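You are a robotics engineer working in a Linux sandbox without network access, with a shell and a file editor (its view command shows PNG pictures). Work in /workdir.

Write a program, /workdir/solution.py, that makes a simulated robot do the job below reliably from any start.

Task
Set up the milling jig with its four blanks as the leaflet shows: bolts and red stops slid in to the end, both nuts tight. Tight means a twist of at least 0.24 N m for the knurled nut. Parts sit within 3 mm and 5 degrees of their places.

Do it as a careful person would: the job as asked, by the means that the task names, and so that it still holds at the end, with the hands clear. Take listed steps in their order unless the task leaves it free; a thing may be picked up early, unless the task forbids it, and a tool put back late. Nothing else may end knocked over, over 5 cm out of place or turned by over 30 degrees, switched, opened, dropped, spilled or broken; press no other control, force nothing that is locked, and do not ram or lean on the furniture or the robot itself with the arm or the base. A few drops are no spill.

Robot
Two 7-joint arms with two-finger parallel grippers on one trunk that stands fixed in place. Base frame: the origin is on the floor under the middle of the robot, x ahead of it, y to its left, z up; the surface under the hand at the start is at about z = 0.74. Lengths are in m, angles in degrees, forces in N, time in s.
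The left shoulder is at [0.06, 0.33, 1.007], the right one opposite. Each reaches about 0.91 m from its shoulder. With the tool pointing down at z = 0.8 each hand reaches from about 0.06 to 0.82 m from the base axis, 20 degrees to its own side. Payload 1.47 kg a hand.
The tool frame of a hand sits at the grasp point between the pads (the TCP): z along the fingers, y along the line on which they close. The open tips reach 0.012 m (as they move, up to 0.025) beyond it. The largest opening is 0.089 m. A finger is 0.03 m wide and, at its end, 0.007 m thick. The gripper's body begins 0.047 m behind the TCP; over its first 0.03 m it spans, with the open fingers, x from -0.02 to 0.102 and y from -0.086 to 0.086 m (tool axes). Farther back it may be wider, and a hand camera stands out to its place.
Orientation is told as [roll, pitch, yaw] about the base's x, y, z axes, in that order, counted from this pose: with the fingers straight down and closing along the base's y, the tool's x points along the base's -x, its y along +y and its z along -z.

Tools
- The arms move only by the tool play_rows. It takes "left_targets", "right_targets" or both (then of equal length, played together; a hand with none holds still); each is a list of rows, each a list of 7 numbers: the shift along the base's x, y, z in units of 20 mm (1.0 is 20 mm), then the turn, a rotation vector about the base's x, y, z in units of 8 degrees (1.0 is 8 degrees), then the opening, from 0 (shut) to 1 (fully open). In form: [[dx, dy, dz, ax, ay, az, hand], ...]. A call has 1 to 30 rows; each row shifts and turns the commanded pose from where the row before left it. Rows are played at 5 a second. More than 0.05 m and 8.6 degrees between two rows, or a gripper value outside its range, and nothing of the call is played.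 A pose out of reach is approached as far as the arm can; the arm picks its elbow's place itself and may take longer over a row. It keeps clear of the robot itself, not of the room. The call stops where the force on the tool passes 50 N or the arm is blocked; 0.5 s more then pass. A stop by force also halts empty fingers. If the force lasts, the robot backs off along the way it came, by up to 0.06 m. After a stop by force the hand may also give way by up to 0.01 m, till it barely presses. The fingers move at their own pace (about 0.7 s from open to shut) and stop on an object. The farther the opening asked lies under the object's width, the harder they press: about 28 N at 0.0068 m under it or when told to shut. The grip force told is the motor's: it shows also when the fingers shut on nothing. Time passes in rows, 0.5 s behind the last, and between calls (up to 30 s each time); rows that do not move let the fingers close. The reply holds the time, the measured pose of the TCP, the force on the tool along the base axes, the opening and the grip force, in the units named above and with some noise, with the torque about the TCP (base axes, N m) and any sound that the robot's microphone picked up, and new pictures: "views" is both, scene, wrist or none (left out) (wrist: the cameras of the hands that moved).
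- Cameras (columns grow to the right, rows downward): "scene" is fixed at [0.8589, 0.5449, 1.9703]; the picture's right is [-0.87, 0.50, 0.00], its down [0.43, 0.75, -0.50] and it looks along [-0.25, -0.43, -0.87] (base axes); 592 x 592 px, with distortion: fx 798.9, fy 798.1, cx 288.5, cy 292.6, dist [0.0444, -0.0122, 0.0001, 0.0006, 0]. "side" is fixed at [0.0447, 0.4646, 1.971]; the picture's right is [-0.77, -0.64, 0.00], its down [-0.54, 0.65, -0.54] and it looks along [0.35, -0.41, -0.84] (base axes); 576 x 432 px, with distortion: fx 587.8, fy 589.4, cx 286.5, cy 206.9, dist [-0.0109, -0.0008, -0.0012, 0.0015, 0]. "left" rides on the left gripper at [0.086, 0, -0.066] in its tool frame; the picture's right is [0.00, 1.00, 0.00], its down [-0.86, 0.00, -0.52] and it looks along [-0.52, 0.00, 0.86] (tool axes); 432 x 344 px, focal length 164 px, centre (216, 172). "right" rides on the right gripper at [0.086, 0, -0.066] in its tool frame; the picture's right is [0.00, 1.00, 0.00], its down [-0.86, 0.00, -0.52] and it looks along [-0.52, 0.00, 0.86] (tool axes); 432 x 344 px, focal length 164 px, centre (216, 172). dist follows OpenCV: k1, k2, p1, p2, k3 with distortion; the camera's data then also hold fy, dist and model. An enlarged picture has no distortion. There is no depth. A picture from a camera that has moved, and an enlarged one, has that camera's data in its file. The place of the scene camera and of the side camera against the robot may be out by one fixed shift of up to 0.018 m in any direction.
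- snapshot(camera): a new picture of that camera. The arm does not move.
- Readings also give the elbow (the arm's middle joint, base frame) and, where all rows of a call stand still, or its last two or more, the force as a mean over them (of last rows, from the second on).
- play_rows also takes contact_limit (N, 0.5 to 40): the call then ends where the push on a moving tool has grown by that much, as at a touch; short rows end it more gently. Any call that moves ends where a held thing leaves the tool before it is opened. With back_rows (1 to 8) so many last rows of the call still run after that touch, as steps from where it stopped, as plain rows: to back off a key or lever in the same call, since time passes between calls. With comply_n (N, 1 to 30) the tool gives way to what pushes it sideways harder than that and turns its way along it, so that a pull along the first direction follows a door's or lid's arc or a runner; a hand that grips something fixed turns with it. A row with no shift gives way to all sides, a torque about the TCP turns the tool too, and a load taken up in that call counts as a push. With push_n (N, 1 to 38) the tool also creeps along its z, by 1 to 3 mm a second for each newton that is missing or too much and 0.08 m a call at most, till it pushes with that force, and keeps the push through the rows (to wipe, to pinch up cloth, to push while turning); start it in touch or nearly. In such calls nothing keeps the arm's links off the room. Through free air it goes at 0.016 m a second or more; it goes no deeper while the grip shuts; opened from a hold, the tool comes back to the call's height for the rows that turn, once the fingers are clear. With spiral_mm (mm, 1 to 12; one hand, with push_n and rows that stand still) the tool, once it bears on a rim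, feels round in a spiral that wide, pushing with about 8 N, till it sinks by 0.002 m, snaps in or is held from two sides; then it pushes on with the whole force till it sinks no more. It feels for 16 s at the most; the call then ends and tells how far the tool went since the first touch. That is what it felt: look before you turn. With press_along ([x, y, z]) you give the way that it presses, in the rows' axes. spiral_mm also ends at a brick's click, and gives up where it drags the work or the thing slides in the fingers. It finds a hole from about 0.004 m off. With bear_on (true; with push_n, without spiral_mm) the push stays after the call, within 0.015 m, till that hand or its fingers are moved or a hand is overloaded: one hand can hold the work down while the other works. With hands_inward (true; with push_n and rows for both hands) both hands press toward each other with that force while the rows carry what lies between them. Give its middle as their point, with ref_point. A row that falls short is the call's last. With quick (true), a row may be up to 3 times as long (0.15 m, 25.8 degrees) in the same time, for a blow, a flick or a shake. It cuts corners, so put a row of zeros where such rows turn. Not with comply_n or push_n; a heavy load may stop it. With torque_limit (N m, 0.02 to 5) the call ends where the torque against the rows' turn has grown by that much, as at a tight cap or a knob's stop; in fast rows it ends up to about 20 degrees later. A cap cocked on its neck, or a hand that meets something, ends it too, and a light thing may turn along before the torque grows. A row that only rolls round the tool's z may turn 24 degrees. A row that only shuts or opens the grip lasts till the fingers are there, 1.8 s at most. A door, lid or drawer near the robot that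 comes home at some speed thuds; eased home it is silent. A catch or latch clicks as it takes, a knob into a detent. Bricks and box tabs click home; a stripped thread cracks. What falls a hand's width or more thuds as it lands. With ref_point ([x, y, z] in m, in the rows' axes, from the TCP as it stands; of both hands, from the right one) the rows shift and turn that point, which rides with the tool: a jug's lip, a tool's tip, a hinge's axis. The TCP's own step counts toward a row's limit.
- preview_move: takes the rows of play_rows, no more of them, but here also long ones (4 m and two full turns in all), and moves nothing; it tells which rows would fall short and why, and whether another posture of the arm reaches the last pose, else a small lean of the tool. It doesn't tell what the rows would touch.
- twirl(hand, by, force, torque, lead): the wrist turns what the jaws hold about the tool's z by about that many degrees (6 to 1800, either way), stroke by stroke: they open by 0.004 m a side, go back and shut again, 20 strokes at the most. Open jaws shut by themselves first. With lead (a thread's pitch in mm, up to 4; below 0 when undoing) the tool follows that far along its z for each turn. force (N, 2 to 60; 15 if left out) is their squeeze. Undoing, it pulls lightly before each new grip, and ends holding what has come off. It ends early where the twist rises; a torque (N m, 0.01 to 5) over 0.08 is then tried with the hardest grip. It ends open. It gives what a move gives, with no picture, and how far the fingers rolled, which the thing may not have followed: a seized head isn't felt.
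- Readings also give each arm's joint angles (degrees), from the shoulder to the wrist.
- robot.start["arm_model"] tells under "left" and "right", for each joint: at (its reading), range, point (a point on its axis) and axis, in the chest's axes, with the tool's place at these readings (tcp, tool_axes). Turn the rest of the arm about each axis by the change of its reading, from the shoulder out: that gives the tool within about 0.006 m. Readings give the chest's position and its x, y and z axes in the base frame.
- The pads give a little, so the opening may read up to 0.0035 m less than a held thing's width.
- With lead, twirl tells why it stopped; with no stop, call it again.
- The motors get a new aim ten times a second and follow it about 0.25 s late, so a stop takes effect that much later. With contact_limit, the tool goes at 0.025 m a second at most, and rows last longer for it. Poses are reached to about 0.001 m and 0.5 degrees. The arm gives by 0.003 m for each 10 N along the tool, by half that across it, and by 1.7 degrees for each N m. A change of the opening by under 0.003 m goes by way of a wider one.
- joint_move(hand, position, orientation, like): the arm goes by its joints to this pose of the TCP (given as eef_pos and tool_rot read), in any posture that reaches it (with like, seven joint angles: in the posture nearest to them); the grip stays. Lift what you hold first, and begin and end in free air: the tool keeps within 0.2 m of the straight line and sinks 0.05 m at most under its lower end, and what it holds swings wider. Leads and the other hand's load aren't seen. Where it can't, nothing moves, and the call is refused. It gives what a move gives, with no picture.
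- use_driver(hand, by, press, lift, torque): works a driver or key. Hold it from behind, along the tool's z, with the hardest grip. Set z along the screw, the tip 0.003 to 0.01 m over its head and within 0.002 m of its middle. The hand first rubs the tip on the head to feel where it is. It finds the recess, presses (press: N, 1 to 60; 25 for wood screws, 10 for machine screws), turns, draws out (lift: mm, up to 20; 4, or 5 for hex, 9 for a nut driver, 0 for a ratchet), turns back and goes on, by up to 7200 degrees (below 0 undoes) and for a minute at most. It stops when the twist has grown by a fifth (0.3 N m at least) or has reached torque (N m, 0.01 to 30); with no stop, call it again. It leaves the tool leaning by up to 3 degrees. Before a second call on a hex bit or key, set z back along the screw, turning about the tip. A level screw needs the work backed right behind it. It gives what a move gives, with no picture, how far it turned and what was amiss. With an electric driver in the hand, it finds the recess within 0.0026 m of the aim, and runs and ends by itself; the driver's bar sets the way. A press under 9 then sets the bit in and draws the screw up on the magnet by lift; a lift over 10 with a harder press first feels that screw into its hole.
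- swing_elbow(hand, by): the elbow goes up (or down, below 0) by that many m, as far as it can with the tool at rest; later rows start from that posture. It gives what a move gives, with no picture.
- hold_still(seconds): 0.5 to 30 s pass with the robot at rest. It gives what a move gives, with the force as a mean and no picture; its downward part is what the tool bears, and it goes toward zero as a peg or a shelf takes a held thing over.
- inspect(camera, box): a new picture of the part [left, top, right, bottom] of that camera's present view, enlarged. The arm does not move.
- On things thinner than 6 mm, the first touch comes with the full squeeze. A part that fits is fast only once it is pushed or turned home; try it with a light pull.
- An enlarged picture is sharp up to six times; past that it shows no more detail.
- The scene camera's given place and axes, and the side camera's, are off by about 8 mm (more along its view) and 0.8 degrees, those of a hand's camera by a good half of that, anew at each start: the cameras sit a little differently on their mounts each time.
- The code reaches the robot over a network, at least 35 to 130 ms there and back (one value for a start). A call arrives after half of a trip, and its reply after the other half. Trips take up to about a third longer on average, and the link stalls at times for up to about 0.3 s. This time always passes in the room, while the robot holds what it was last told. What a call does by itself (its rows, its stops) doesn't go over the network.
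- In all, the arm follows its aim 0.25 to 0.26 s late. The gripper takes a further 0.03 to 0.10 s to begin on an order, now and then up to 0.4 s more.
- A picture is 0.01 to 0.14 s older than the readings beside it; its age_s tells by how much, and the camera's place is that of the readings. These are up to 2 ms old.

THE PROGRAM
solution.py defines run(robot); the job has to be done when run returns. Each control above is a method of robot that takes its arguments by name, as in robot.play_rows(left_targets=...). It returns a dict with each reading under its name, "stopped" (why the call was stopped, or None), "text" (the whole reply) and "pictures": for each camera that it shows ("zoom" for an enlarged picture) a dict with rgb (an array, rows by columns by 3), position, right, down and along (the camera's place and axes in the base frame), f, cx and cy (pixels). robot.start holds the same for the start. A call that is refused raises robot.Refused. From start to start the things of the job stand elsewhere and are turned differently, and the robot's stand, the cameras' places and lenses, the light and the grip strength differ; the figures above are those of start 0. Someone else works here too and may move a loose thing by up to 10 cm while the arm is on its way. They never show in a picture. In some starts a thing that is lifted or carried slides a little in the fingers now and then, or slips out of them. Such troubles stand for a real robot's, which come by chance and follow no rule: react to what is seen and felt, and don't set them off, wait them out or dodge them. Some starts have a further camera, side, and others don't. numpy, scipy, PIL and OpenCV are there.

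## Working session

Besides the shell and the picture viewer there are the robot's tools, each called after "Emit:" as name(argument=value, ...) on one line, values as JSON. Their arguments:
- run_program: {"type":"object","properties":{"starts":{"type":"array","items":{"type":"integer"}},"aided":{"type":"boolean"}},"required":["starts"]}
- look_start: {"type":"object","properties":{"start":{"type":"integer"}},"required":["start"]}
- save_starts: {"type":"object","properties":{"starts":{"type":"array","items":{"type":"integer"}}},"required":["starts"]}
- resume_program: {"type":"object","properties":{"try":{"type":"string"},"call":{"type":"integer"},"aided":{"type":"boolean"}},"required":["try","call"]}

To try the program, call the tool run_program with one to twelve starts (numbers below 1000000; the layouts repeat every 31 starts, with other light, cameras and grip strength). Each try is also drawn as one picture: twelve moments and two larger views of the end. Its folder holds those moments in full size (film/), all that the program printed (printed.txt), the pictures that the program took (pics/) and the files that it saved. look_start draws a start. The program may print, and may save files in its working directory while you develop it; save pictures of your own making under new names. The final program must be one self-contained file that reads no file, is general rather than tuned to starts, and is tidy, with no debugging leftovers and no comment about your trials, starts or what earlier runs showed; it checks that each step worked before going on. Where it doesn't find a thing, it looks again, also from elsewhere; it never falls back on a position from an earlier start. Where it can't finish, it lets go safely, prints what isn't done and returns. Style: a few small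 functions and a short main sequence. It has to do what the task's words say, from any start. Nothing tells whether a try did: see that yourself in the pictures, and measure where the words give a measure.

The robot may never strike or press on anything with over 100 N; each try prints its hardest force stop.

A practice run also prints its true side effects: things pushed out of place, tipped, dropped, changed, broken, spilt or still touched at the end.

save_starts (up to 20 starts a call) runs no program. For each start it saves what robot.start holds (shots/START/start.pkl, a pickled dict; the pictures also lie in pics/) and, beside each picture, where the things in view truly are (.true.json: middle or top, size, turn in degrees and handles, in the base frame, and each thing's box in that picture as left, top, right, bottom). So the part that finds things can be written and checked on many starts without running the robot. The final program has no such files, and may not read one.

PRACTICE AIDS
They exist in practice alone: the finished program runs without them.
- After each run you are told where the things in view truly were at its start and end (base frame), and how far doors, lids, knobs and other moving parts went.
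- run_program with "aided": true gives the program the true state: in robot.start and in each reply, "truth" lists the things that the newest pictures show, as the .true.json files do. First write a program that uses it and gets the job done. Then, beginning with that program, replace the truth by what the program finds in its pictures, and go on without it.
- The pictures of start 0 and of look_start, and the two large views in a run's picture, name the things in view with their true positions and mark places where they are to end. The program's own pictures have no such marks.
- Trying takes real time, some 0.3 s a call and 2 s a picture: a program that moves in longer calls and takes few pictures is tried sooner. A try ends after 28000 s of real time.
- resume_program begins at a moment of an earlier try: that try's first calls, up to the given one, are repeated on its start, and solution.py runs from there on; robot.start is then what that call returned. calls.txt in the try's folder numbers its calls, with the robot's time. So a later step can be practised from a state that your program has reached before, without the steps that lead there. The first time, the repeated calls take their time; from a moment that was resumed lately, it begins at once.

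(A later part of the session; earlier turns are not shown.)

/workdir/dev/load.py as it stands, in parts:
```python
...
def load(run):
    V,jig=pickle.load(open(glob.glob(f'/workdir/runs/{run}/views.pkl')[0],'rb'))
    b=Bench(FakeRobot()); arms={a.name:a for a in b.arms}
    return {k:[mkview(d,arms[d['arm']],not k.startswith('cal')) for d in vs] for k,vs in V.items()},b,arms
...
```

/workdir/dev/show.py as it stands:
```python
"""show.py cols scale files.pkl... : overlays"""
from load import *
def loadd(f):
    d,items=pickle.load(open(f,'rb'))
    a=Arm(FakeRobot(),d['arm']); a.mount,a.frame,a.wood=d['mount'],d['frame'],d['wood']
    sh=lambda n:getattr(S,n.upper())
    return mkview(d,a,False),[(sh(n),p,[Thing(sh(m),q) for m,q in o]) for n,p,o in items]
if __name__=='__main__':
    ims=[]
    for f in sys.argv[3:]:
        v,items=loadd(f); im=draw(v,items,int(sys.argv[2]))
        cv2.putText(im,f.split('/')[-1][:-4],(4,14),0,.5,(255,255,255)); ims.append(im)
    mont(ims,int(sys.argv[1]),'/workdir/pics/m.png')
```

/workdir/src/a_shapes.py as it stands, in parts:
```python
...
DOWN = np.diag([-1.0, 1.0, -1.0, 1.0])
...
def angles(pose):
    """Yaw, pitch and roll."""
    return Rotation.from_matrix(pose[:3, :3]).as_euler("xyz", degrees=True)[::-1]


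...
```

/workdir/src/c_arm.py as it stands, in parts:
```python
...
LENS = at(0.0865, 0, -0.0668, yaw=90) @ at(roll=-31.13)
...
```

View /workdir/pics/m.png

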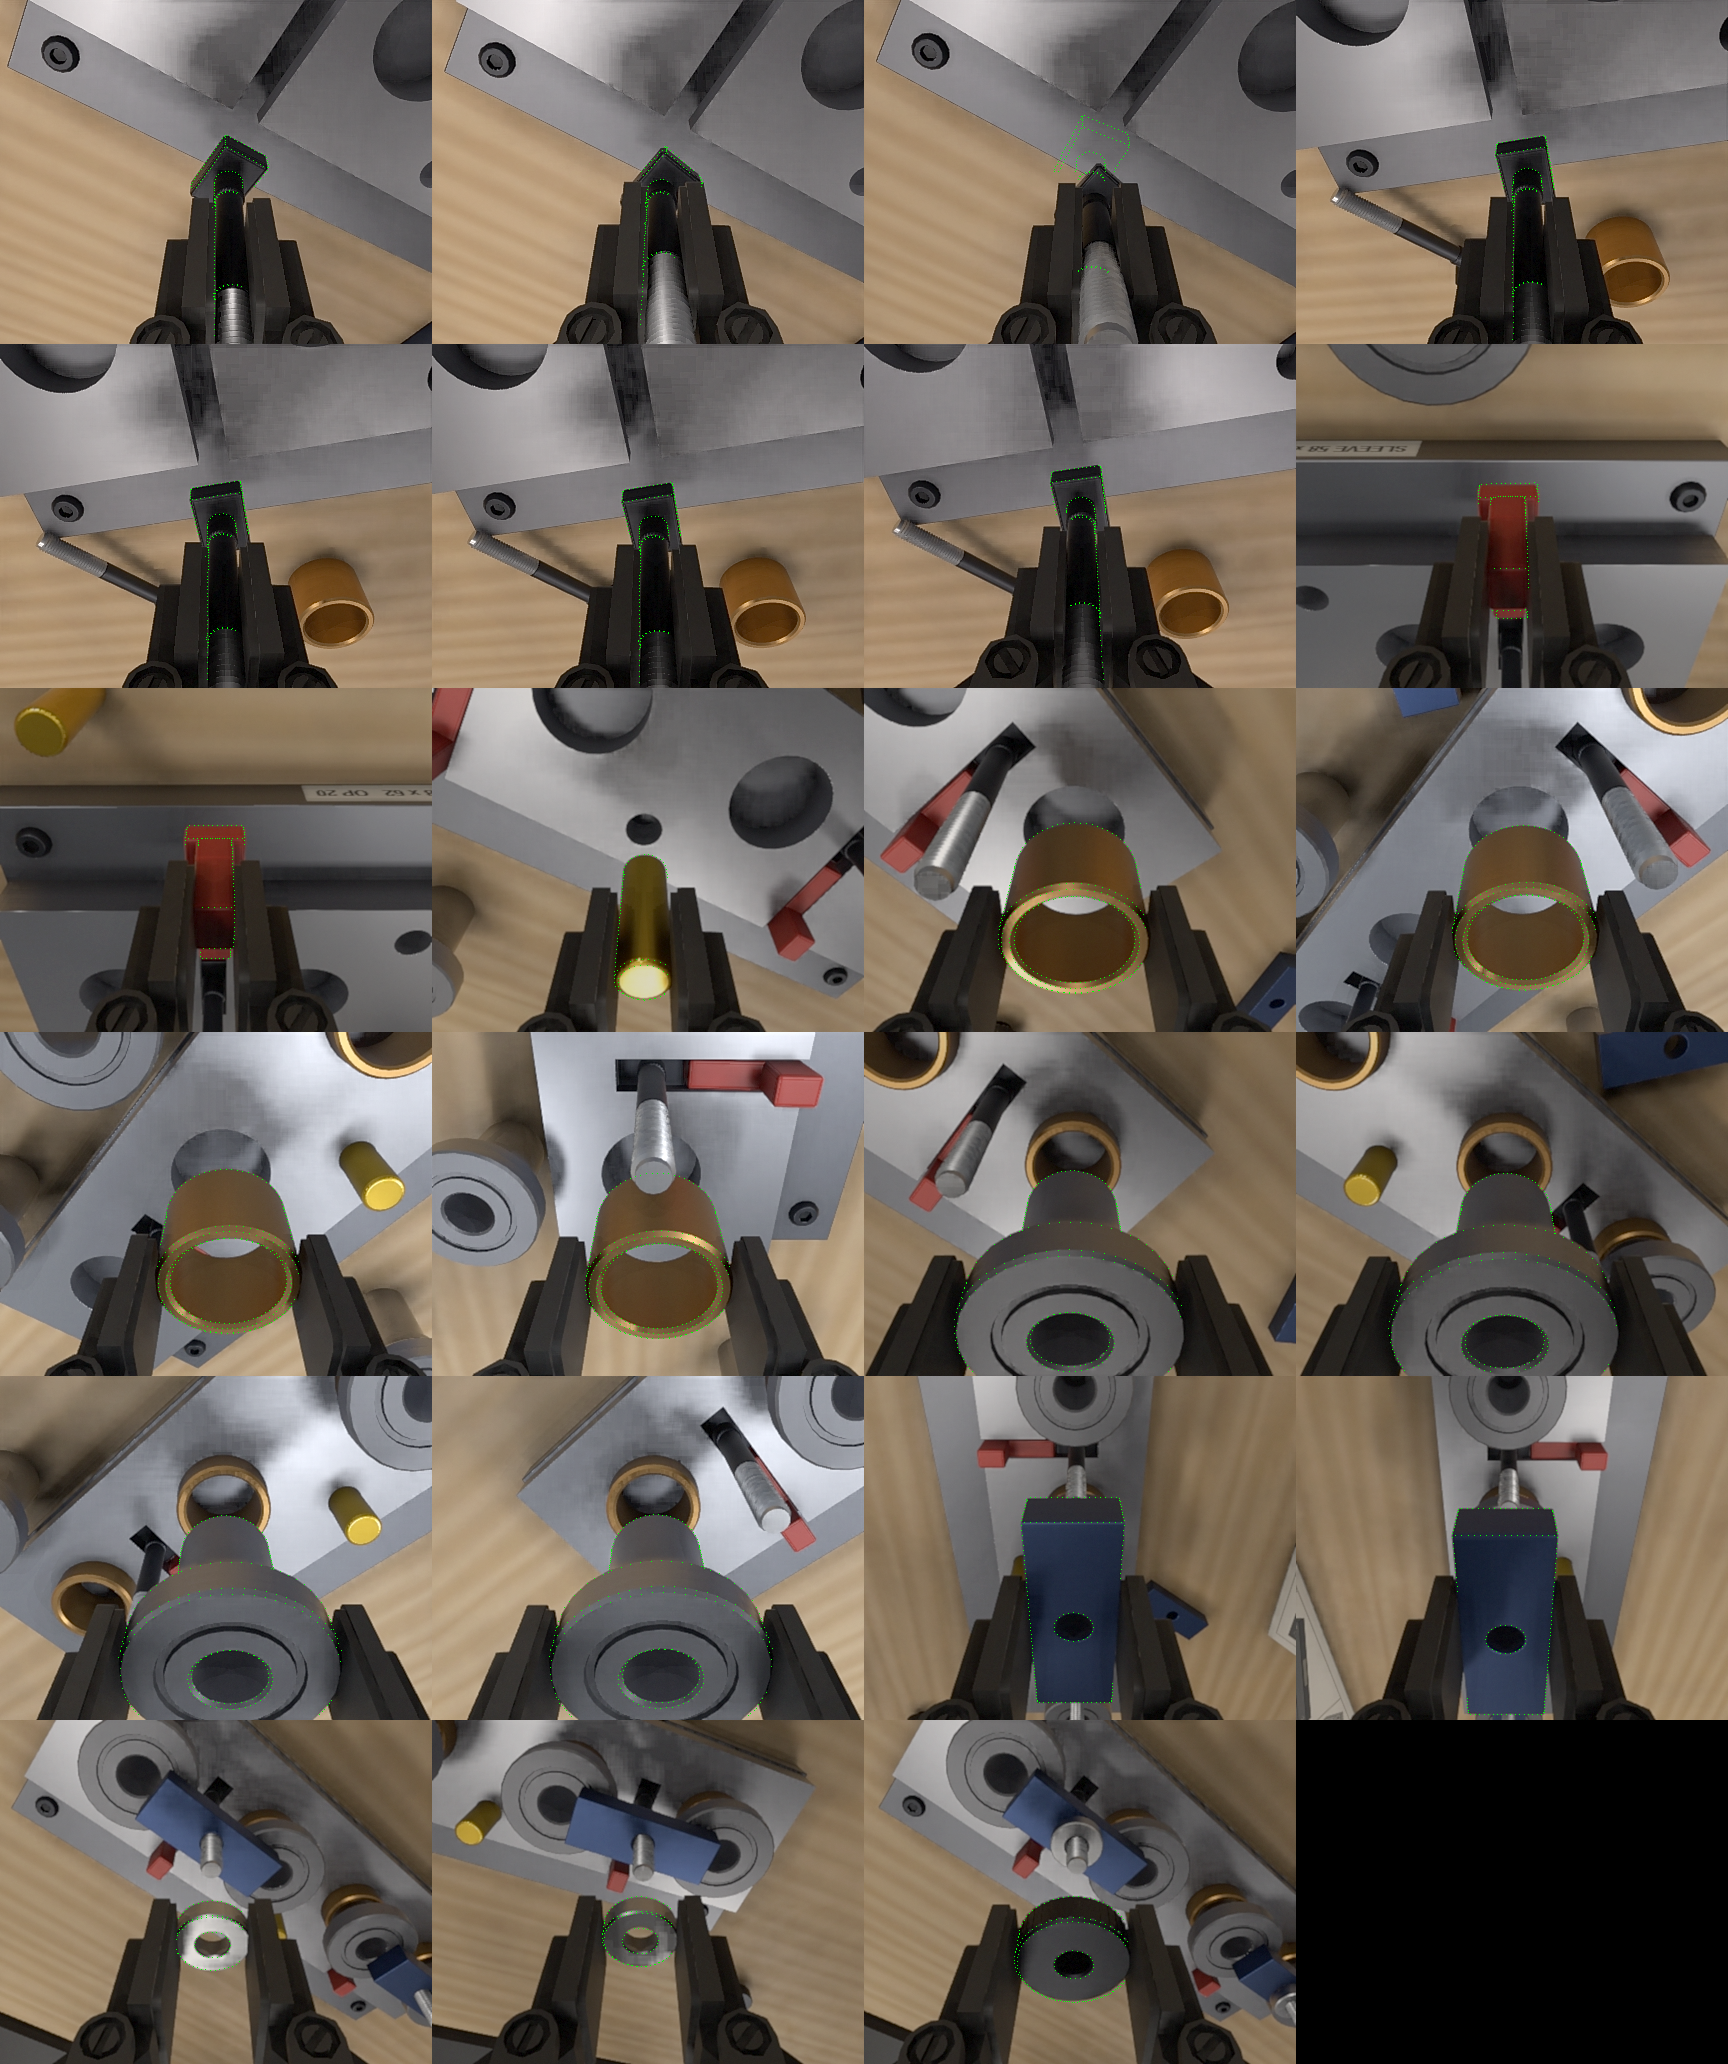

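```bash
cd /workdir/dev; cat > t14.py <<'E'
from show import *
for run in ('010_start0','012_start1','011_start1'):
  for arm in('left','right'):
    rows=[]
    for f in sorted(glob.glob(f'/workdir/runs/{run}/d*.pkl')):
        d,_=pickle.load(open(f,'rb'))
        if d['arm']!=arm: continue
        T=d['told']@d['tool_in_camera']; c=inv(d['tool_in_camera'])
        rows.append((angles(T@DOWN)[0],c[:3,3]*1000,angles(c@inv(LENS)),T[:3,3]))
    print(run,arm)
    for r in sorted(rows,key=lambda r:r[0])[::3]: print('  %5.0f'%r[0],r[1].round(2),r[2].round(2),r[3].round(2))
E
python t14.py
```

```text
010_start0 left
     90 [ 85.99   1.14 -66.61] [-0.02 -0.02 -0.07] [0.54 0.08 0.87]
    129 [ 85.52   0.87 -66.55] [ 0.06  0.   -0.05] [ 0.54 -0.09  0.91]
    130 [ 85.24   0.54 -67.05] [ 0.01 -0.   -0.04] [ 0.54 -0.    0.86]
    140 [ 85.03   0.63 -66.75] [-0.02  0.01  0.04] [ 0.54 -0.    0.91]
    160 [ 85.24   0.17 -66.8 ] [ 0.05 -0.02  0.04] [0.59 0.22 0.82]
010_start0 right
   -170 [ 87.16   0.68 -66.75] [-0.02 -0.08 -0.05] [ 0.36 -0.3   0.81]
   -150 [ 86.93   0.95 -66.86] [ 0.07  0.01 -0.04] [ 0.62 -0.03  0.84]
   -140 [ 86.53   0.93 -66.91] [ 0.04 -0.06  0.01] [0.54 0.04 0.93]
   -140 [ 86.68   1.38 -66.95] [-0.01 -0.02  0.05] [ 0.54 -0.18  0.89]
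   -130 [ 86.54   1.15 -66.7 ] [ 0.04 -0.04  0.06] [ 0.54 -0.19  0.91]
   -120 [ 86.04   0.88 -67.01] [0.03 0.04 0.03] [0.35 0.13 0.82]
    -90 [ 85.82   0.78 -67.05] [0.01 0.04 0.02] [0.54 0.04 0.95]
     90 [ 87.25  -0.94 -66.75] [ 0.04 -0.04 -0.04] [ 0.54 -0.14  0.91]
    160 [ 87.13   0.63 -67.05] [ 0.02 -0.04 -0.06] [ 0.48 -0.51  0.79]
    180 [ 87.2    0.88 -66.9 ] [0.01 0.02 0.05] [ 0.63 -0.33  0.79]
012_start1 left
    170 [ 86.03  -0.55 -66.45] [-0.02 -0.02 -0.04] [0.38 0.27 0.89]
012_start1 right
   -168 [ 87.11   1.25 -67.15] [-0.07 -0.01  0.03] [ 0.69 -0.19  0.89]
   -149 [ 87.08   1.32 -67.26] [-0.06  0.01 -0.04] [0.52 0.14 0.86]
    170 [ 87.6   0.9 -67.3] [-0.    0.04 -0.03] [0.52 0.14 0.86]
011_start1 left
    156 [ 85.72   0.37 -66.63] [ 0.01 -0.   -0.03] [0.51 0.15 0.85]
    160 [ 85.32   0.03 -66.45] [ 0.01 -0.04 -0.01] [0.51 0.15 0.84]
    160 [ 85.78  -0.26 -66.45] [-0.04  0.05 -0.04] [0.42 0.22 0.88]
    160 [ 85.61   0.1  -66.35] [-0.02  0.04 -0.04] [0.51 0.15 0.84]
    160 [ 85.53  -0.01 -66.25] [-0.07  0.03 -0.03] [0.51 0.15 0.84]
    160 [ 85.54  -0.02 -66.6 ] [-0.03  0.04 -0.06] [0.42 0.22 0.88]
    161 [ 85.42   0.04 -66.8 ] [-0.08  0.07  0.06] [0.42 0.22 0.87]
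011_start1 right
    110 [ 87.28  -0.79 -67.19] [-0.05  0.03  0.05] [0.52 0.14 0.86]
    133 [ 87.66   0.12 -66.89] [-0.02  0.03 -0.03] [ 0.69 -0.19  0.9 ]
```

```bash
cd /workdir && cat build.sh && wc -l src/*.py dev/*.py
```

```text
#!/bin/bash
# ./build.sh [state.pkl] -> dev solution ; ./build.sh final -> clean solution
cd /workdir
if [ "$1" = final ]; then
  cat src/[a-h]_*.py | grep -v '# DBG$' | sed 's/^      survey(bench)$/    survey(bench)/' > solution.py
else
  cat src/[a-h]_*.py dev/logs.py > solution.py
  [ -n "$1" ] && python -c "print('RESUME =',repr(open('$1','rb').read()))" >> solution.py
fi
python -c "import ast;ast.parse(open('solution.py').read())"; wc solution.py
  262 src/a_shapes.py
  259 src/b_vision.py
  178 src/c_arm.py
   90 src/d_bench.py
  214 src/e_plan.py
  262 src/f_act.py
  141 src/g_main.py
   51 dev/base.py
   25 dev/brief.py
   52 dev/fit0.py
   13 dev/geo.py
   28 dev/jigfit.py
   28 dev/load.py
   58 dev/logs.py
   23 dev/mainsurvey.py
   13 dev/mont.py
   64 dev/partfit.py
   13 dev/show.py
   26 dev/t1.py
   16 dev/t10.py
   23 dev/t11.py
   15 dev/t12.py
   21 dev/t13.py
   11 dev/t14.py
   16 dev/t2.py
   11 dev/t3.py
   15 dev/t4.py
   25 dev/t5.py
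   22 dev/t6.py
   11 dev/t7.py
   15 dev/t8.py
   27 dev/t9.py
 2028 total
```

```bash
cd /workdir && cat src/a_shapes.py src/b_vision.py
```

```text
"""Set up the milling jig: bolts, stops, pin, liners, blanks, clamps, washers and nuts.

Everything is found with the two hand cameras, by fitting the edges of known shapes.
Poses are 4 x 4 matrices, lengths are in m and angles in degrees.
"""
from copy import copy
from dataclasses import dataclass
from functools import cache, cached_property
from itertools import product

import cv2
import numpy as np
from numpy.linalg import inv, norm
from scipy.ndimage import map_coordinates, maximum_filter
from scipy.spatial import KDTree
from scipy.spatial.transform import Rotation

TABLE = 0.74
UP = np.array([0.0, 0.0, 1.0])
DOWN = np.diag([-1.0, 1.0, -1.0, 1.0])


# ---------------------------------------------------------------- poses

def at(x=0.0, y=0.0, z=0.0, yaw=0.0, pitch=0.0, roll=0.0):
    pose = np.eye(4)
    pose[:3, :3] = Rotation.from_euler("xyz", [roll, pitch, yaw], degrees=True).as_matrix()
    pose[:3, 3] = x, y, z
    return pose


def angles(pose):
    """Yaw, pitch and roll."""
    return Rotation.from_matrix(pose[:3, :3]).as_euler("xyz", degrees=True)[::-1]


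def apply(pose, points):
    return np.asarray(points) @ pose[:3, :3].T + pose[:3, 3]


def twisted(pose, twist):
    """The pose after a small shift and turn (radians) along the base axes, about its own origin."""
    result = pose.copy()
    result[:3, :3] = Rotation.from_rotvec(twist[3:]).as_matrix() @ pose[:3, :3]
    result[:3, 3] += twist[:3]
    return result


def apart(a, b):
    """Distance between two poses, seen from above."""
    return norm(a[:2, 3] - b[:2, 3])


def tilt(pose):
    """Angle between a pose's z and the vertical."""
    return np.degrees(np.arccos(np.clip(pose[2, 2], -1, 1)))


def wrapped(angle):
    return (angle + 180) % 360 - 180


def ramp(value, low, high):
    return np.clip((value - low) / (high - low), 0, 1)


# ---------------------------------------------------------------- shapes

def segment(a, b):
    """Rows of point and direction along a straight edge."""
    a, b = np.array(a, float), np.array(b, float)
    count = int(np.clip(norm(b - a) / 0.0015, 3, 60))
    points = a + np.outer((np.arange(count) + 0.5) / count, b - a)
    return np.hstack([points, np.tile((b - a) / norm(b - a), (count, 1))])


def circle(radius, z, x=0.0, y=0.0):
    """Rows of point and direction along a level circle."""
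    turn = np.linspace(0, 2 * np.pi, int(np.clip(radius * 4000, 24, 72)), endpoint=False)
    c, s, zero = np.cos(turn), np.sin(turn), 0 * turn
    return np.c_[x + radius * c, y + radius * s, z + zero, -s, c, zero]


def spaced(low, high, step):
    return np.linspace(low, high, int(np.ceil((high - low) / step)) + 1)


class Box:
    def __init__(self, x, y, z):
        self.low, self.high = np.array([x, y, z], float).T

    @cached_property
    def wire(self):
        corners = list(product(*zip(self.low, self.high)))
        return np.vstack([segment(corners[i], corners[i | bit])
                          for i in range(8) for bit in (1, 2, 4) if not i & bit])

    def edges(self, eye):
        return self.wire

    def crossing(self, points, rays, inset):
        ends = np.stack([(self.low + inset - points) / rays, (self.high - inset - points) / rays])
        return ends.min(0).max(1), ends.max(0).min(1)

    def skin(self, step):
        grid = np.array(list(product(*(spaced(a, b, step) for a, b in zip(self.low, self.high)))))
        return grid[((grid == self.low) | (grid == self.high)).any(1)]


class Cylinder:
    def __init__(self, radius, z):
        self.radius, self.z = radius, np.array(z, float)
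        self.rims = [circle(radius, height) for height in z]

    def edges(self, eye):
        half = np.arccos(min(1.0, self.radius / (norm(eye[:2]) + 1e-9)))
        turns = np.arctan2(eye[1], eye[0]) + np.array([-half, half])
        sides = self.radius * np.c_[np.cos(turns), np.sin(turns)]
        return np.vstack(self.rims + [segment([*xy, self.z[0]], [*xy, self.z[1]]) for xy in sides])

    def crossing(self, points, rays, inset):
        a, b = (rays[:, :2] ** 2).sum(1), (points[:, :2] * rays[:, :2]).sum(1)
        c = (points[:, :2] ** 2).sum(1) - (self.radius - inset) ** 2
        root = np.sqrt(np.maximum(b * b - a * c, 0))
        ends = ((self.z + [inset, -inset])[:, None] - points[:, 2]) / rays[:, 2]
        return np.maximum((-b - root) / a, ends.min(0)), np.minimum((root - b) / a, ends.max(0))

    def skin(self, step):
        rings = [(self.radius, z) for z in spaced(*self.z, step)]
        rings += product(spaced(0, self.radius, step)[:-1], self.z)
        return np.array([(r * np.cos(t), r * np.sin(t), z) for r, z in rings
                         for t in spaced(0, 2 * np.pi, step / max(r, 1e-6))])


def hidden(solids, points, eye, inset):
    """Which points the solids hide from the eye."""
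    result = np.zeros(len(points), bool)
    for solid in solids:
        enter, leave = solid.crossing(points, eye - points + 1e-9, inset)
        result |= np.minimum(leave, 1) > np.maximum(enter, 0) + 1e-9
    return result


@dataclass(eq=False)
class Shape:
    name: str
    colour: str
    solids: list
    marks: list = ()        # further edges: bores and chamfers
    period: int = 0         # it looks the same after this turn about z; 0 if it is round
    count: int = 0
    level: float = 0.0      # the height at which its colour shows best from above
    grip: tuple = ()        # x and z of the fingertips when it is held
    widths: tuple = ()      # its width there: along y, then along x
    spacing: float = 0.006  # of the points that stand for its skin

    def edges(self, eye):
        """The edges that can be seen from a point of the shape's own frame."""
        edges = np.vstack([solid.edges(eye) for solid in self.solids] + list(self.marks))
        return edges[~hidden(self.solids, edges[:, :3], eye, 0.0002)]

    @cached_property
    def skin(self):
        return np.vstack([solid.skin(self.spacing) for solid in self.solids])

    @cached_property
    def height(self):
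        return self.skin[:, 2].max()


@dataclass(eq=False)
class Thing:
    shape: Shape
    pose: np.ndarray

    @property
    def skin(self):
        return apply(self.pose, self.shape.skin)

    @property
    def middle(self):
        return apply(self.pose, UP * self.shape.height / 2)

    def hides(self, points, eye, margin):
        back = inv(self.pose)
        return hidden(self.shape.solids, apply(back, points), apply(back, eye), -margin)

    def covers(self, other):
        return self.hides([other.middle - UP], other.middle + UP, 0.005)[0]


def both(half):
    return -half, half


BOLT = Shape("bolt", "metal",
             [Box(both(0.0137), both(0.0097), (0.0003, 0.0092)), Cylinder(0.0055, (0.009, 0.0215)),
              Cylinder(0.005, (0.0215, 0.062)), Cylinder(0.0047, (0.062, 0.099))],
             [circle(0.004, 0.1)], period=180, count=2, level=0.009, grip=(0, 0.034), widths=(0.01,))
STOP = Shape("stop", "red",
             [Box(both(0.0222), both(0.0097), (0.0003, 0.008)),
              Box((-0.0065, 0.0222), both(0.0054), (0.008, 0.0197)),
              Box((-0.0222, -0.0065), both(0.0054), (0.008, 0.0397))],
             period=360, count=2, level=0.02, grip=(-0.0143, 0.024), widths=(0.0114, 0.016))
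PIN = Shape("pin", "yellow", [Cylinder(0.0079, (0.0008, 0.049))], [circle(0.0068, 0.05)],
            count=1, level=0.04, grip=(0, 0.027), widths=(0.016,))
LINER = Shape("liner", "bronze", [Cylinder(0.0219, (0.0008, 0.033))],
              [circle(0.0208, 0.034), circle(0.0185, 0.034), circle(0.01735, 0.0328)],
              count=4, level=0.03, grip=(0, 0.0225), widths=(0.044,))
BLANK = Shape("blank", "metal", [Cylinder(0.0169, (0.0008, 0.05)), Cylinder(0.0289, (0.0505, 0.061))],
              [circle(0.028, 0.062), circle(0.0109, 0.062), circle(0.01, 0.061)],
              count=4, level=0.06, grip=(0, 0.044), widths=(0.058,))
CLAMP = Shape("clamp", "blue", [Box(both(0.0358), both(0.0128), (0.0002, 0.0139))], [circle(0.0058, 0.014)],
              period=180, count=2, level=0.012, grip=(0, 0.003), widths=(0.026, 0.072))
WASHER = Shape("washer", "metal", [Cylinder(0.0124, (0.0004, 0.0075))],
               [circle(0.0119, 0.008), circle(0.0058, 0.008)],
               count=2, level=0.008, grip=(0, 0.002), widths=(0.025,))
NUT = Shape("nut", "metal", [Cylinder(0.009, (0.0005, 0.0095)), Cylinder(0.0182, (0.0095, 0.0193))],
            [circle(0.0173, 0.02), circle(0.0061, 0.02)],
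            count=2, level=0.018, grip=(0, 0.007), widths=(0.036,))
BOLT_END = Shape("bolt", "metal", [Cylinder(0.0047, (-0.016, -0.001))], [circle(0.004, 0)])
PARTS = BOLT, STOP, PIN, LINER, BLANK, CLAMP, WASHER, NUT

# The jig's frame: on the table under the middle of the row of bores, x along the slots.
APRON, PLATE, MOUTH = 0.02, 0.04, -0.06
BORES, SLOTS, PIN_HOLE = (-0.135, -0.045, 0.045, 0.135), (0.09, -0.09), -0.04


def plate_edges():
    corners = [(MOUTH, -0.185)]
    for y in sorted(SLOTS):
        corners += [(MOUTH, y - 0.00635), (0.0142, y - 0.00635), (0.0142, y + 0.00635), (MOUTH, y + 0.00635)]
    corners += [(MOUTH, 0.185), (0.045, 0.185), (0.045, -0.185), corners[0]]
    return ([segment((*a, PLATE), (*b, PLATE)) for a, b in zip(corners, corners[1:])]
            + [circle(0.02224, PLATE, 0, y) for y in BORES] + [circle(0.0081, PLATE, PIN_HOLE)])


JIG = Shape("jig", "metal", [Box((-0.1, 0.045), both(0.186), (0, APRON)),
                             Box((MOUTH, 0.045), both(0.185), (APRON, PLATE))], level=0.035)
JIG_TOP = Shape("jig", "metal", [], plate_edges(), period=360)
LEAFLET = Shape("leaflet", "metal", [Box((0, 0.003), both(0.215), (0, 0.302))], period=360, spacing=0.014)
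BIN = Shape("bin", "yellow", [Box(both(0.117), both(0.071), (0, 0.127))], period=180, level=0.06, spacing=0.012)


def tip_depth(opening):
    """How far the fingertips reach beyond the TCP; they swing on links."""
    return 0.0252 - 0.0547 + np.sqrt(0.0547 ** 2 - (opening / 2 - 0.009) ** 2)


def finger(opening):
    """Boxes around the finger on the tool's +y side."""
    y, tip = opening / 2, tip_depth(opening)
    return [Box(both(0.015), (y, y + 0.007), (tip - 0.018, tip)),
            Box(both(0.015), (y, y + 0.012), (tip - 0.04, tip - 0.018)),
            Box(both(0.016), (y, y + 0.02), (tip - 0.056, tip - 0.04)),
            Box(both(0.012), (y, max(0.056, y + 0.042)), (-0.08, tip - 0.056))]


PALM = Box(both(0.021), (0, 0.05), (-0.08, -0.047))
HAND = [PALM, Box(both(0.034), (0, 0.056), (-0.14, -0.077)), Box(both(0.06), (0, 0.06), (-0.32, -0.14)),
        Box((-0.06, 0), (0, 0.025), (-0.14, -0.08)),
        Box((0.066, 0.106), (0, 0.022), (-0.1, -0.046)), Box((0, 0.09), (0, 0.015), (-0.15, -0.07))]


# ---------------------------------------------------------------- pictures

SLIDE = np.eye(6)[[0, 1]]
SLIDE_AND_TURN = np.eye(6)[[0, 1, 5]]
SHIFT_AND_TURN = np.eye(6)[[0, 1, 2, 5]]


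class View:
    """A picture of a hand camera, with the hand's state at that moment."""

    def __init__(self, arm, picture, wide):
        self.arm, self.rgb, self.f = arm, picture["rgb"], picture["f"]
        self.centre = np.array([picture["cx"], picture["cy"]]) - 0.5
        self.told = np.eye(4)
        axes = np.c_[picture["right"], picture["down"], picture["along"]]
        self.told[:3] = np.c_[Rotation.from_matrix(axes).as_matrix(), picture["position"]]
        self.tool_in_camera = inv(arm.frame @ self.told) @ arm.pose
        self.fingers = finger(arm.opening) + [PALM]
        smooth = cv2.GaussianBlur(self.rgb.astype(np.float32), (0, 0), 0.7)
        if wide:
            arm.wood = wood_colour(smooth, arm.wood)
        self.image = smooth / arm.wood
        self.fields = {}

    @property
    def pose(self):
        return self.arm.frame @ self.told @ self.arm.mount

    def project(self, points):
        """Pixels of points, and how they move (column, row) for each m along the base axes."""
        pose = self.pose
        local = (points - pose[:3, 3]) @ pose[:3, :3]
        depth = np.maximum(local[:, 2:], 1e-3)
        flat = local[:, :2] / depth
        slope = (pose[:3, :2].T - flat[:, :, None] * pose[:3, 2]) * (self.f / depth)[:, :, None]
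        return flat * self.f + self.centre, slope

    def behind_fingers(self, points):
        to_tool = inv(self.arm.frame @ self.told @ self.tool_in_camera)
        local, eye = apply(to_tool, points), apply(to_tool, self.pose[:3, 3])
        local[:, 1] = abs(local[:, 1])
        return hidden(self.fingers, local, eye * [1, 0, 1], -0.0008)

    def edges(self, shape, pose, others=()):
        """A shape's edges in view: points, pixels, normals, and the pixels' slopes."""
        eye = self.pose[:3, 3]
        edges = shape.edges(apply(inv(pose), eye))
        points = apply(pose, edges[:, :3])
        pixels, slope = self.project(points)
        along = np.einsum("nij,nj->ni", slope, edges[:, 3:] @ pose[:3, :3].T)
        normals = along[:, ::-1] * [1, -1] / (norm(along, axis=1)[:, None] + 1e-9)
        seen = ((pixels > 3) & (pixels < np.array(self.rgb.shape[1::-1]) - 4)).all(1)
        seen &= norm(along, axis=1) > 0.25 * norm(slope[:, 0], axis=1)
        seen &= ~self.behind_fingers(points)
        for other in others:
            if apart(other.pose, pose) < 0.3:
                seen &= ~other.hides(points, eye, 0.001)
        return points[seen], pixels[seen], normals[seen], slope[seen]

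    def shows(self, thing, others):
        """Whether enough of a thing would be seen, and from near enough, to judge it."""
        eye = self.pose[:3, 3]
        if apart(self.pose, thing.pose) > 1.3 * (eye[2] - TABLE):
            return False
        whole = thing.shape.edges(apply(inv(thing.pose), eye))
        return len(self.edges(thing.shape, thing.pose, others)[0]) > 0.5 * len(whole)

    @cached_property
    def shade(self):
        return np.log(self.image + 0.3)

    def field(self, blur):
        """Edge strength (0 to 1) and doubled edge angle at each pixel, as one complex number."""
        blur = round(max(blur, 0.5) * 2) / 2
        if blur not in self.fields:
            gx, gy = (cv2.Sobel(self.shade, -1, *order, scale=1 / 8) for order in ((1, 0), (0, 1)))
            strength = (gx * gx + gy * gy).sum(2) + 0.03 ** 2
            pair = np.dstack([(gx * gx - gy * gy).sum(2), 2 * (gx * gy).sum(2)]) / strength[..., None]
            pair = cv2.GaussianBlur(pair, (0, 0), blur)
            self.fields[blur] = pair[..., 0] + 1j * pair[..., 1]
        return self.fields[blur]

    def nearest_edges(self, pixels, normals, reach):
        """How far along each normal the picture has an edge, and whether it has one."""
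        steps = np.arange(-reach - 1, reach + 1.1, 0.5)
        spots = pixels[:, None, None] + normals[:, None, None] * steps[:, None, None]
        spots = spots + (normals[:, ::-1] * [1, -1])[:, None, None] * np.array([-1, 0, 1])[:, None]
        where = spots[..., 1], spots[..., 0]
        profile = np.dstack([map_coordinates(self.shade[..., c], where, order=1, mode="nearest").mean(2)
                             for c in range(3)])
        strength, steps = norm(profile[:, 2:] - profile[:, :-2], axis=2), steps[1:-1]
        a, b, c = strength[:, :-2], strength[:, 1:-1], strength[:, 2:]
        merit = np.where((b >= a) & (b >= c) & (b > 0.02), b ** 0.5 * np.exp(-(steps[1:-1] / reach) ** 2), 0)
        best = np.arange(len(pixels)), merit.argmax(1)
        fine = 0.25 * (a - c)[best] / np.minimum((a - 2 * b + c)[best], -1e-9)
        return steps[1:-1][best[1]] + np.clip(fine, -0.25, 0.25), merit[best] > 0

    @cached_property
    def colours(self):
        """For each colour, how much each pixel has it (0 to 1), times and beside the pixel's weight."""
        r, g, b = self.shade.transpose(2, 0, 1)
        warm, green, light = r - b, g - (r + b) / 2, self.image.mean(2)
        blue, red = ramp(-warm, 0.5, 0.65), ramp(-green, 0.1, 0.2) * ramp(warm, -0.3, -0.1)
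        shares = {"blue": blue, "red": red, "yellow": ramp(green, 0.06, 0.14),
                  "bronze": ramp(warm, 0.06, 0.2) * (1 - red),
                  "metal": np.maximum(ramp(-warm, 0.12, 0.26), ramp(-light, -0.45, -0.3)) * (1 - blue) * (1 - red)}
        rows, columns = np.mgrid[:light.shape[0]:4, :light.shape[1]:4]
        rays = np.c_[(np.c_[columns.ravel(), rows.ravel()] - self.centre) / self.f, np.ones(rows.size)]
        steep = ramp(-rays @ self.pose[2, :3] / norm(rays, axis=1), 0.4, 1) ** 3
        weight = (steep * ~self.behind_fingers(apply(self.pose, rays))).reshape(rows.shape)
        weight = cv2.resize(cv2.erode(weight, np.ones((3, 3))), light.shape[::-1])
        return {name: np.dstack([share * weight, weight]).astype(np.float32) for name, share in shares.items()}


def wood_colour(image, before):
    """The table's colour in a picture, or the earlier one where too little of the table shows."""
    pixels = image[:200:3, ::3].reshape(-1, 3)
    r, g, b = (pixels / (pixels.sum(1, keepdims=True) + 1)).T
    wood = (abs(r - b - 0.17) < 0.09) & (abs(g - (r + b) / 2) < 0.03) & (pixels.sum(1) > 90)
    return np.median(pixels[wood], axis=0) if wood.mean() > 0.1 else before


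def robust_solve(slopes, misses, scale, damping):
    """Least squares in which misses well beyond the scale count less and less."""
    step = np.zeros(slopes.shape[1])
    for _ in range(8):
        weighted = slopes.T / (1 + ((misses - slopes @ step) / scale) ** 2)
        step = np.linalg.solve(weighted @ slopes + np.diag(damping), weighted @ misses)
    return step


def edge_misses(view, shape, pose, reach, others=()):
    """Points of a shape's edges, how their pixels move across the edge, and the pixels they miss it by."""
    points, pixels, normals, slope = view.edges(shape, pose, others)
    misses, found = view.nearest_edges(pixels, normals, reach)
    return points[found], np.einsum("ni,nij->nj", normals, slope)[found], misses[found]


def twist_slopes(points, gradients, centre):
    return np.hstack([gradients, np.cross(points - centre, gradients)])


def refine(views, shape, pose, freedom, others=(), reaches=(5, 3, 2, 2)):
    """Move a pose within the given twists till the shape's edges lie on those of the pictures."""
    for reach in reaches:
        points, gradients, misses = (np.concatenate(column) for column in
                                     zip(*(edge_misses(view, shape, pose, reach, others) for view in views)))
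        slopes = twist_slopes(points, gradients, pose[:3, 3]) @ freedom.T
        damping = 100 + 1e5 * (freedom[:, :3] ** 2).sum(1)
        pose = twisted(pose, robust_solve(slopes, misses, reach / 4, damping) @ freedom)
    return pose


def agreement(views, shape, pose, shifts, blur, others=()):
    """For each shift of the pose: how well the pictures' edges agree with the shape's (0 to 1)."""
    total, count = np.zeros(len(shifts)), 0
    for view in views:
        points, pixels, normals, slope = view.edges(shape, pose, others)
        if len(points) == 0:
            continue
        field = view.field(blur * view.f / norm(pose[:3, 3] - view.told[:3, 3]))
        columns, rows = np.rint(pixels[:, :, None] + slope @ shifts.T).astype(int).transpose(1, 0, 2)
        values = field[rows.clip(0, field.shape[0] - 1), columns.clip(0, field.shape[1] - 1)]
        total += (((normals[:, 0] - 1j * normals[:, 1]) ** 2) @ values).real
        count += len(points)
    return total / (count + 20)


def quality(views, shape, pose, others=()):
    return agreement(views, shape, pose, np.zeros((1, 3)), 0, others)[0]


def search(views, shape, poses, axes, span, step, others=()):
    """The best few of these poses, each shifted by up to the span along the two axes."""
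    grid = np.array(list(product(spaced(-span, span, step), repeat=2))) @ axes
    scores = np.array([agreement(views, shape, pose, grid, step / 2, others) for pose in poses])
    return [at(*grid[scores[i].argmax()]) @ poses[i] for i in np.argsort(-scores.max(1))[:3]]


def locate(views, shape, guess, span, turns=(0,), others=(), step=0.001):
    """The pose of a thing that rests near the guess, and the quality of that fit."""
    poses = [twisted(guess, np.radians([0, 0, 0, 0, 0, turn])) for turn in turns]
    freedom = SLIDE_AND_TURN if shape.period or tilt(guess) > 20 else SLIDE
    fits = [refine(views, shape, pose, freedom, others)
            for pose in search(views, shape, poses, SLIDE[:, :3], span, step, others)]
    return max(((pose, quality(views, shape, pose, others)) for pose in fits), key=lambda fit: fit[1])


def spot_jig(view, guess, turns):
    """The jig's pose as one picture shows it, and the quality of that fit."""
    pose = locate([view], JIG_TOP, guess, 0.03, turns, step=0.004)[0]
    pose = refine([view], JIG_TOP, pose, SHIFT_AND_TURN, reaches=(8, 5, 3, 2))
    return pose, quality([view], JIG_TOP, pose)


def calibrate(arm, views, jig):
    """Find how the camera sits on its mount, and how the arm's own frame lies to the jig."""
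    def correct(sightings, scale):
        slopes = []
        for view, points, gradients, _ in sightings:
            mount = twist_slopes(points, gradients, view.pose[:3, 3]) @ np.kron(np.eye(2), view.pose[:3, :3])
            slopes.append(-np.c_[mount, twist_slopes(points, gradients, jig[:3, 3])])
        misses = np.concatenate([sighting[3] for sighting in sightings])
        step = robust_solve(np.vstack(slopes), misses, scale, ([1e5] * 3 + [1e4] * 3) * 2)
        arm.mount = arm.mount @ twisted(np.eye(4), step[:6])
        arm.frame = twisted(jig, step[6:]) @ inv(jig) @ arm.frame

    rough = []
    for view in views:
        pose, score = spot_jig(view, jig, (0,))
        points, pixels, normals, slope = view.edges(JIG_TOP, jig)
        misses = ((view.project(apply(pose @ inv(jig), points))[0] - pixels) * normals).sum(1)
        log2("   spot", (pose - jig)[:3, 3] * 1000, score)  # DBG
        if score > 0.5:
            rough.append((view, points, np.einsum("ni,nij->nj", normals, slope), misses))
    if rough:
        correct(rough, 5)
        for reach in (8, 6, 4, 3, 2, 2):
            correct([(view, *edge_misses(view, JIG_TOP, jig, reach)) for view in views], reach / 4)


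# ---------------------------------------------------------------- the table seen from above

CELL, CORNER, CELLS = 0.002, np.array([0.15, -0.8]), (480, 800)


def layer(views, colour, z):
    """How much of a colour the pictures show at each cell of the level plane at this height."""
    total = 0
    for view in views:
        camera = view.pose
        plane = np.c_[[0, CELL, 0], [CELL, 0, 0], np.r_[CORNER, z] - camera[:3, 3]]
        lens = np.array([[view.f, 0, view.centre[0]], [0, view.f, view.centre[1]], [0, 0, 1]])
        total = total + cv2.warpPerspective(view.colours[colour], lens @ camera[:3, :3].T @ plane, CELLS[::-1],
                                            flags=cv2.INTER_LINEAR | cv2.WARP_INVERSE_MAP)
    return total[..., 0] / (total[..., 1] + 0.01)


def stencil(points, rim):
    """A filter that answers 1 where a colour fills the outline of these points and no more."""
    half = int(abs(points[:, :2]).max() / CELL) + rim + 2
    inside = np.zeros((2 * half + 1,) * 2, np.uint8)
    inside[tuple(np.rint(points[:, :2] / CELL).astype(int).T + half)] = 1
    inside = cv2.morphologyEx(inside, cv2.MORPH_CLOSE, np.ones((5, 5), np.uint8))
    disc = cv2.getStructuringElement(cv2.MORPH_ELLIPSE, (2 * rim + 1,) * 2)
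    around = cv2.dilate(inside, disc) - inside
    return (inside / inside.sum() - around / around.sum()).astype(np.float32)


def blobs(shares, points, turns, rim, count):
    """The places (x, y, turn, score) where the outline of these points best fits a layer."""
    scores = np.array([cv2.filter2D(shares, -1, stencil(apply(at(yaw=turn), points), rim)) for turn in turns])
    best = scores.max(0)
    peaks = np.argwhere((best == maximum_filter(best, 11)) & (best > 0.1))
    peaks = peaks[np.argsort(-best[tuple(peaks.T)])[:count]]
    return [(*(CORNER + CELL * peak), turns[scores[:, peak[0], peak[1]].argmax()], best[tuple(peak)])
            for peak in peaks]
```

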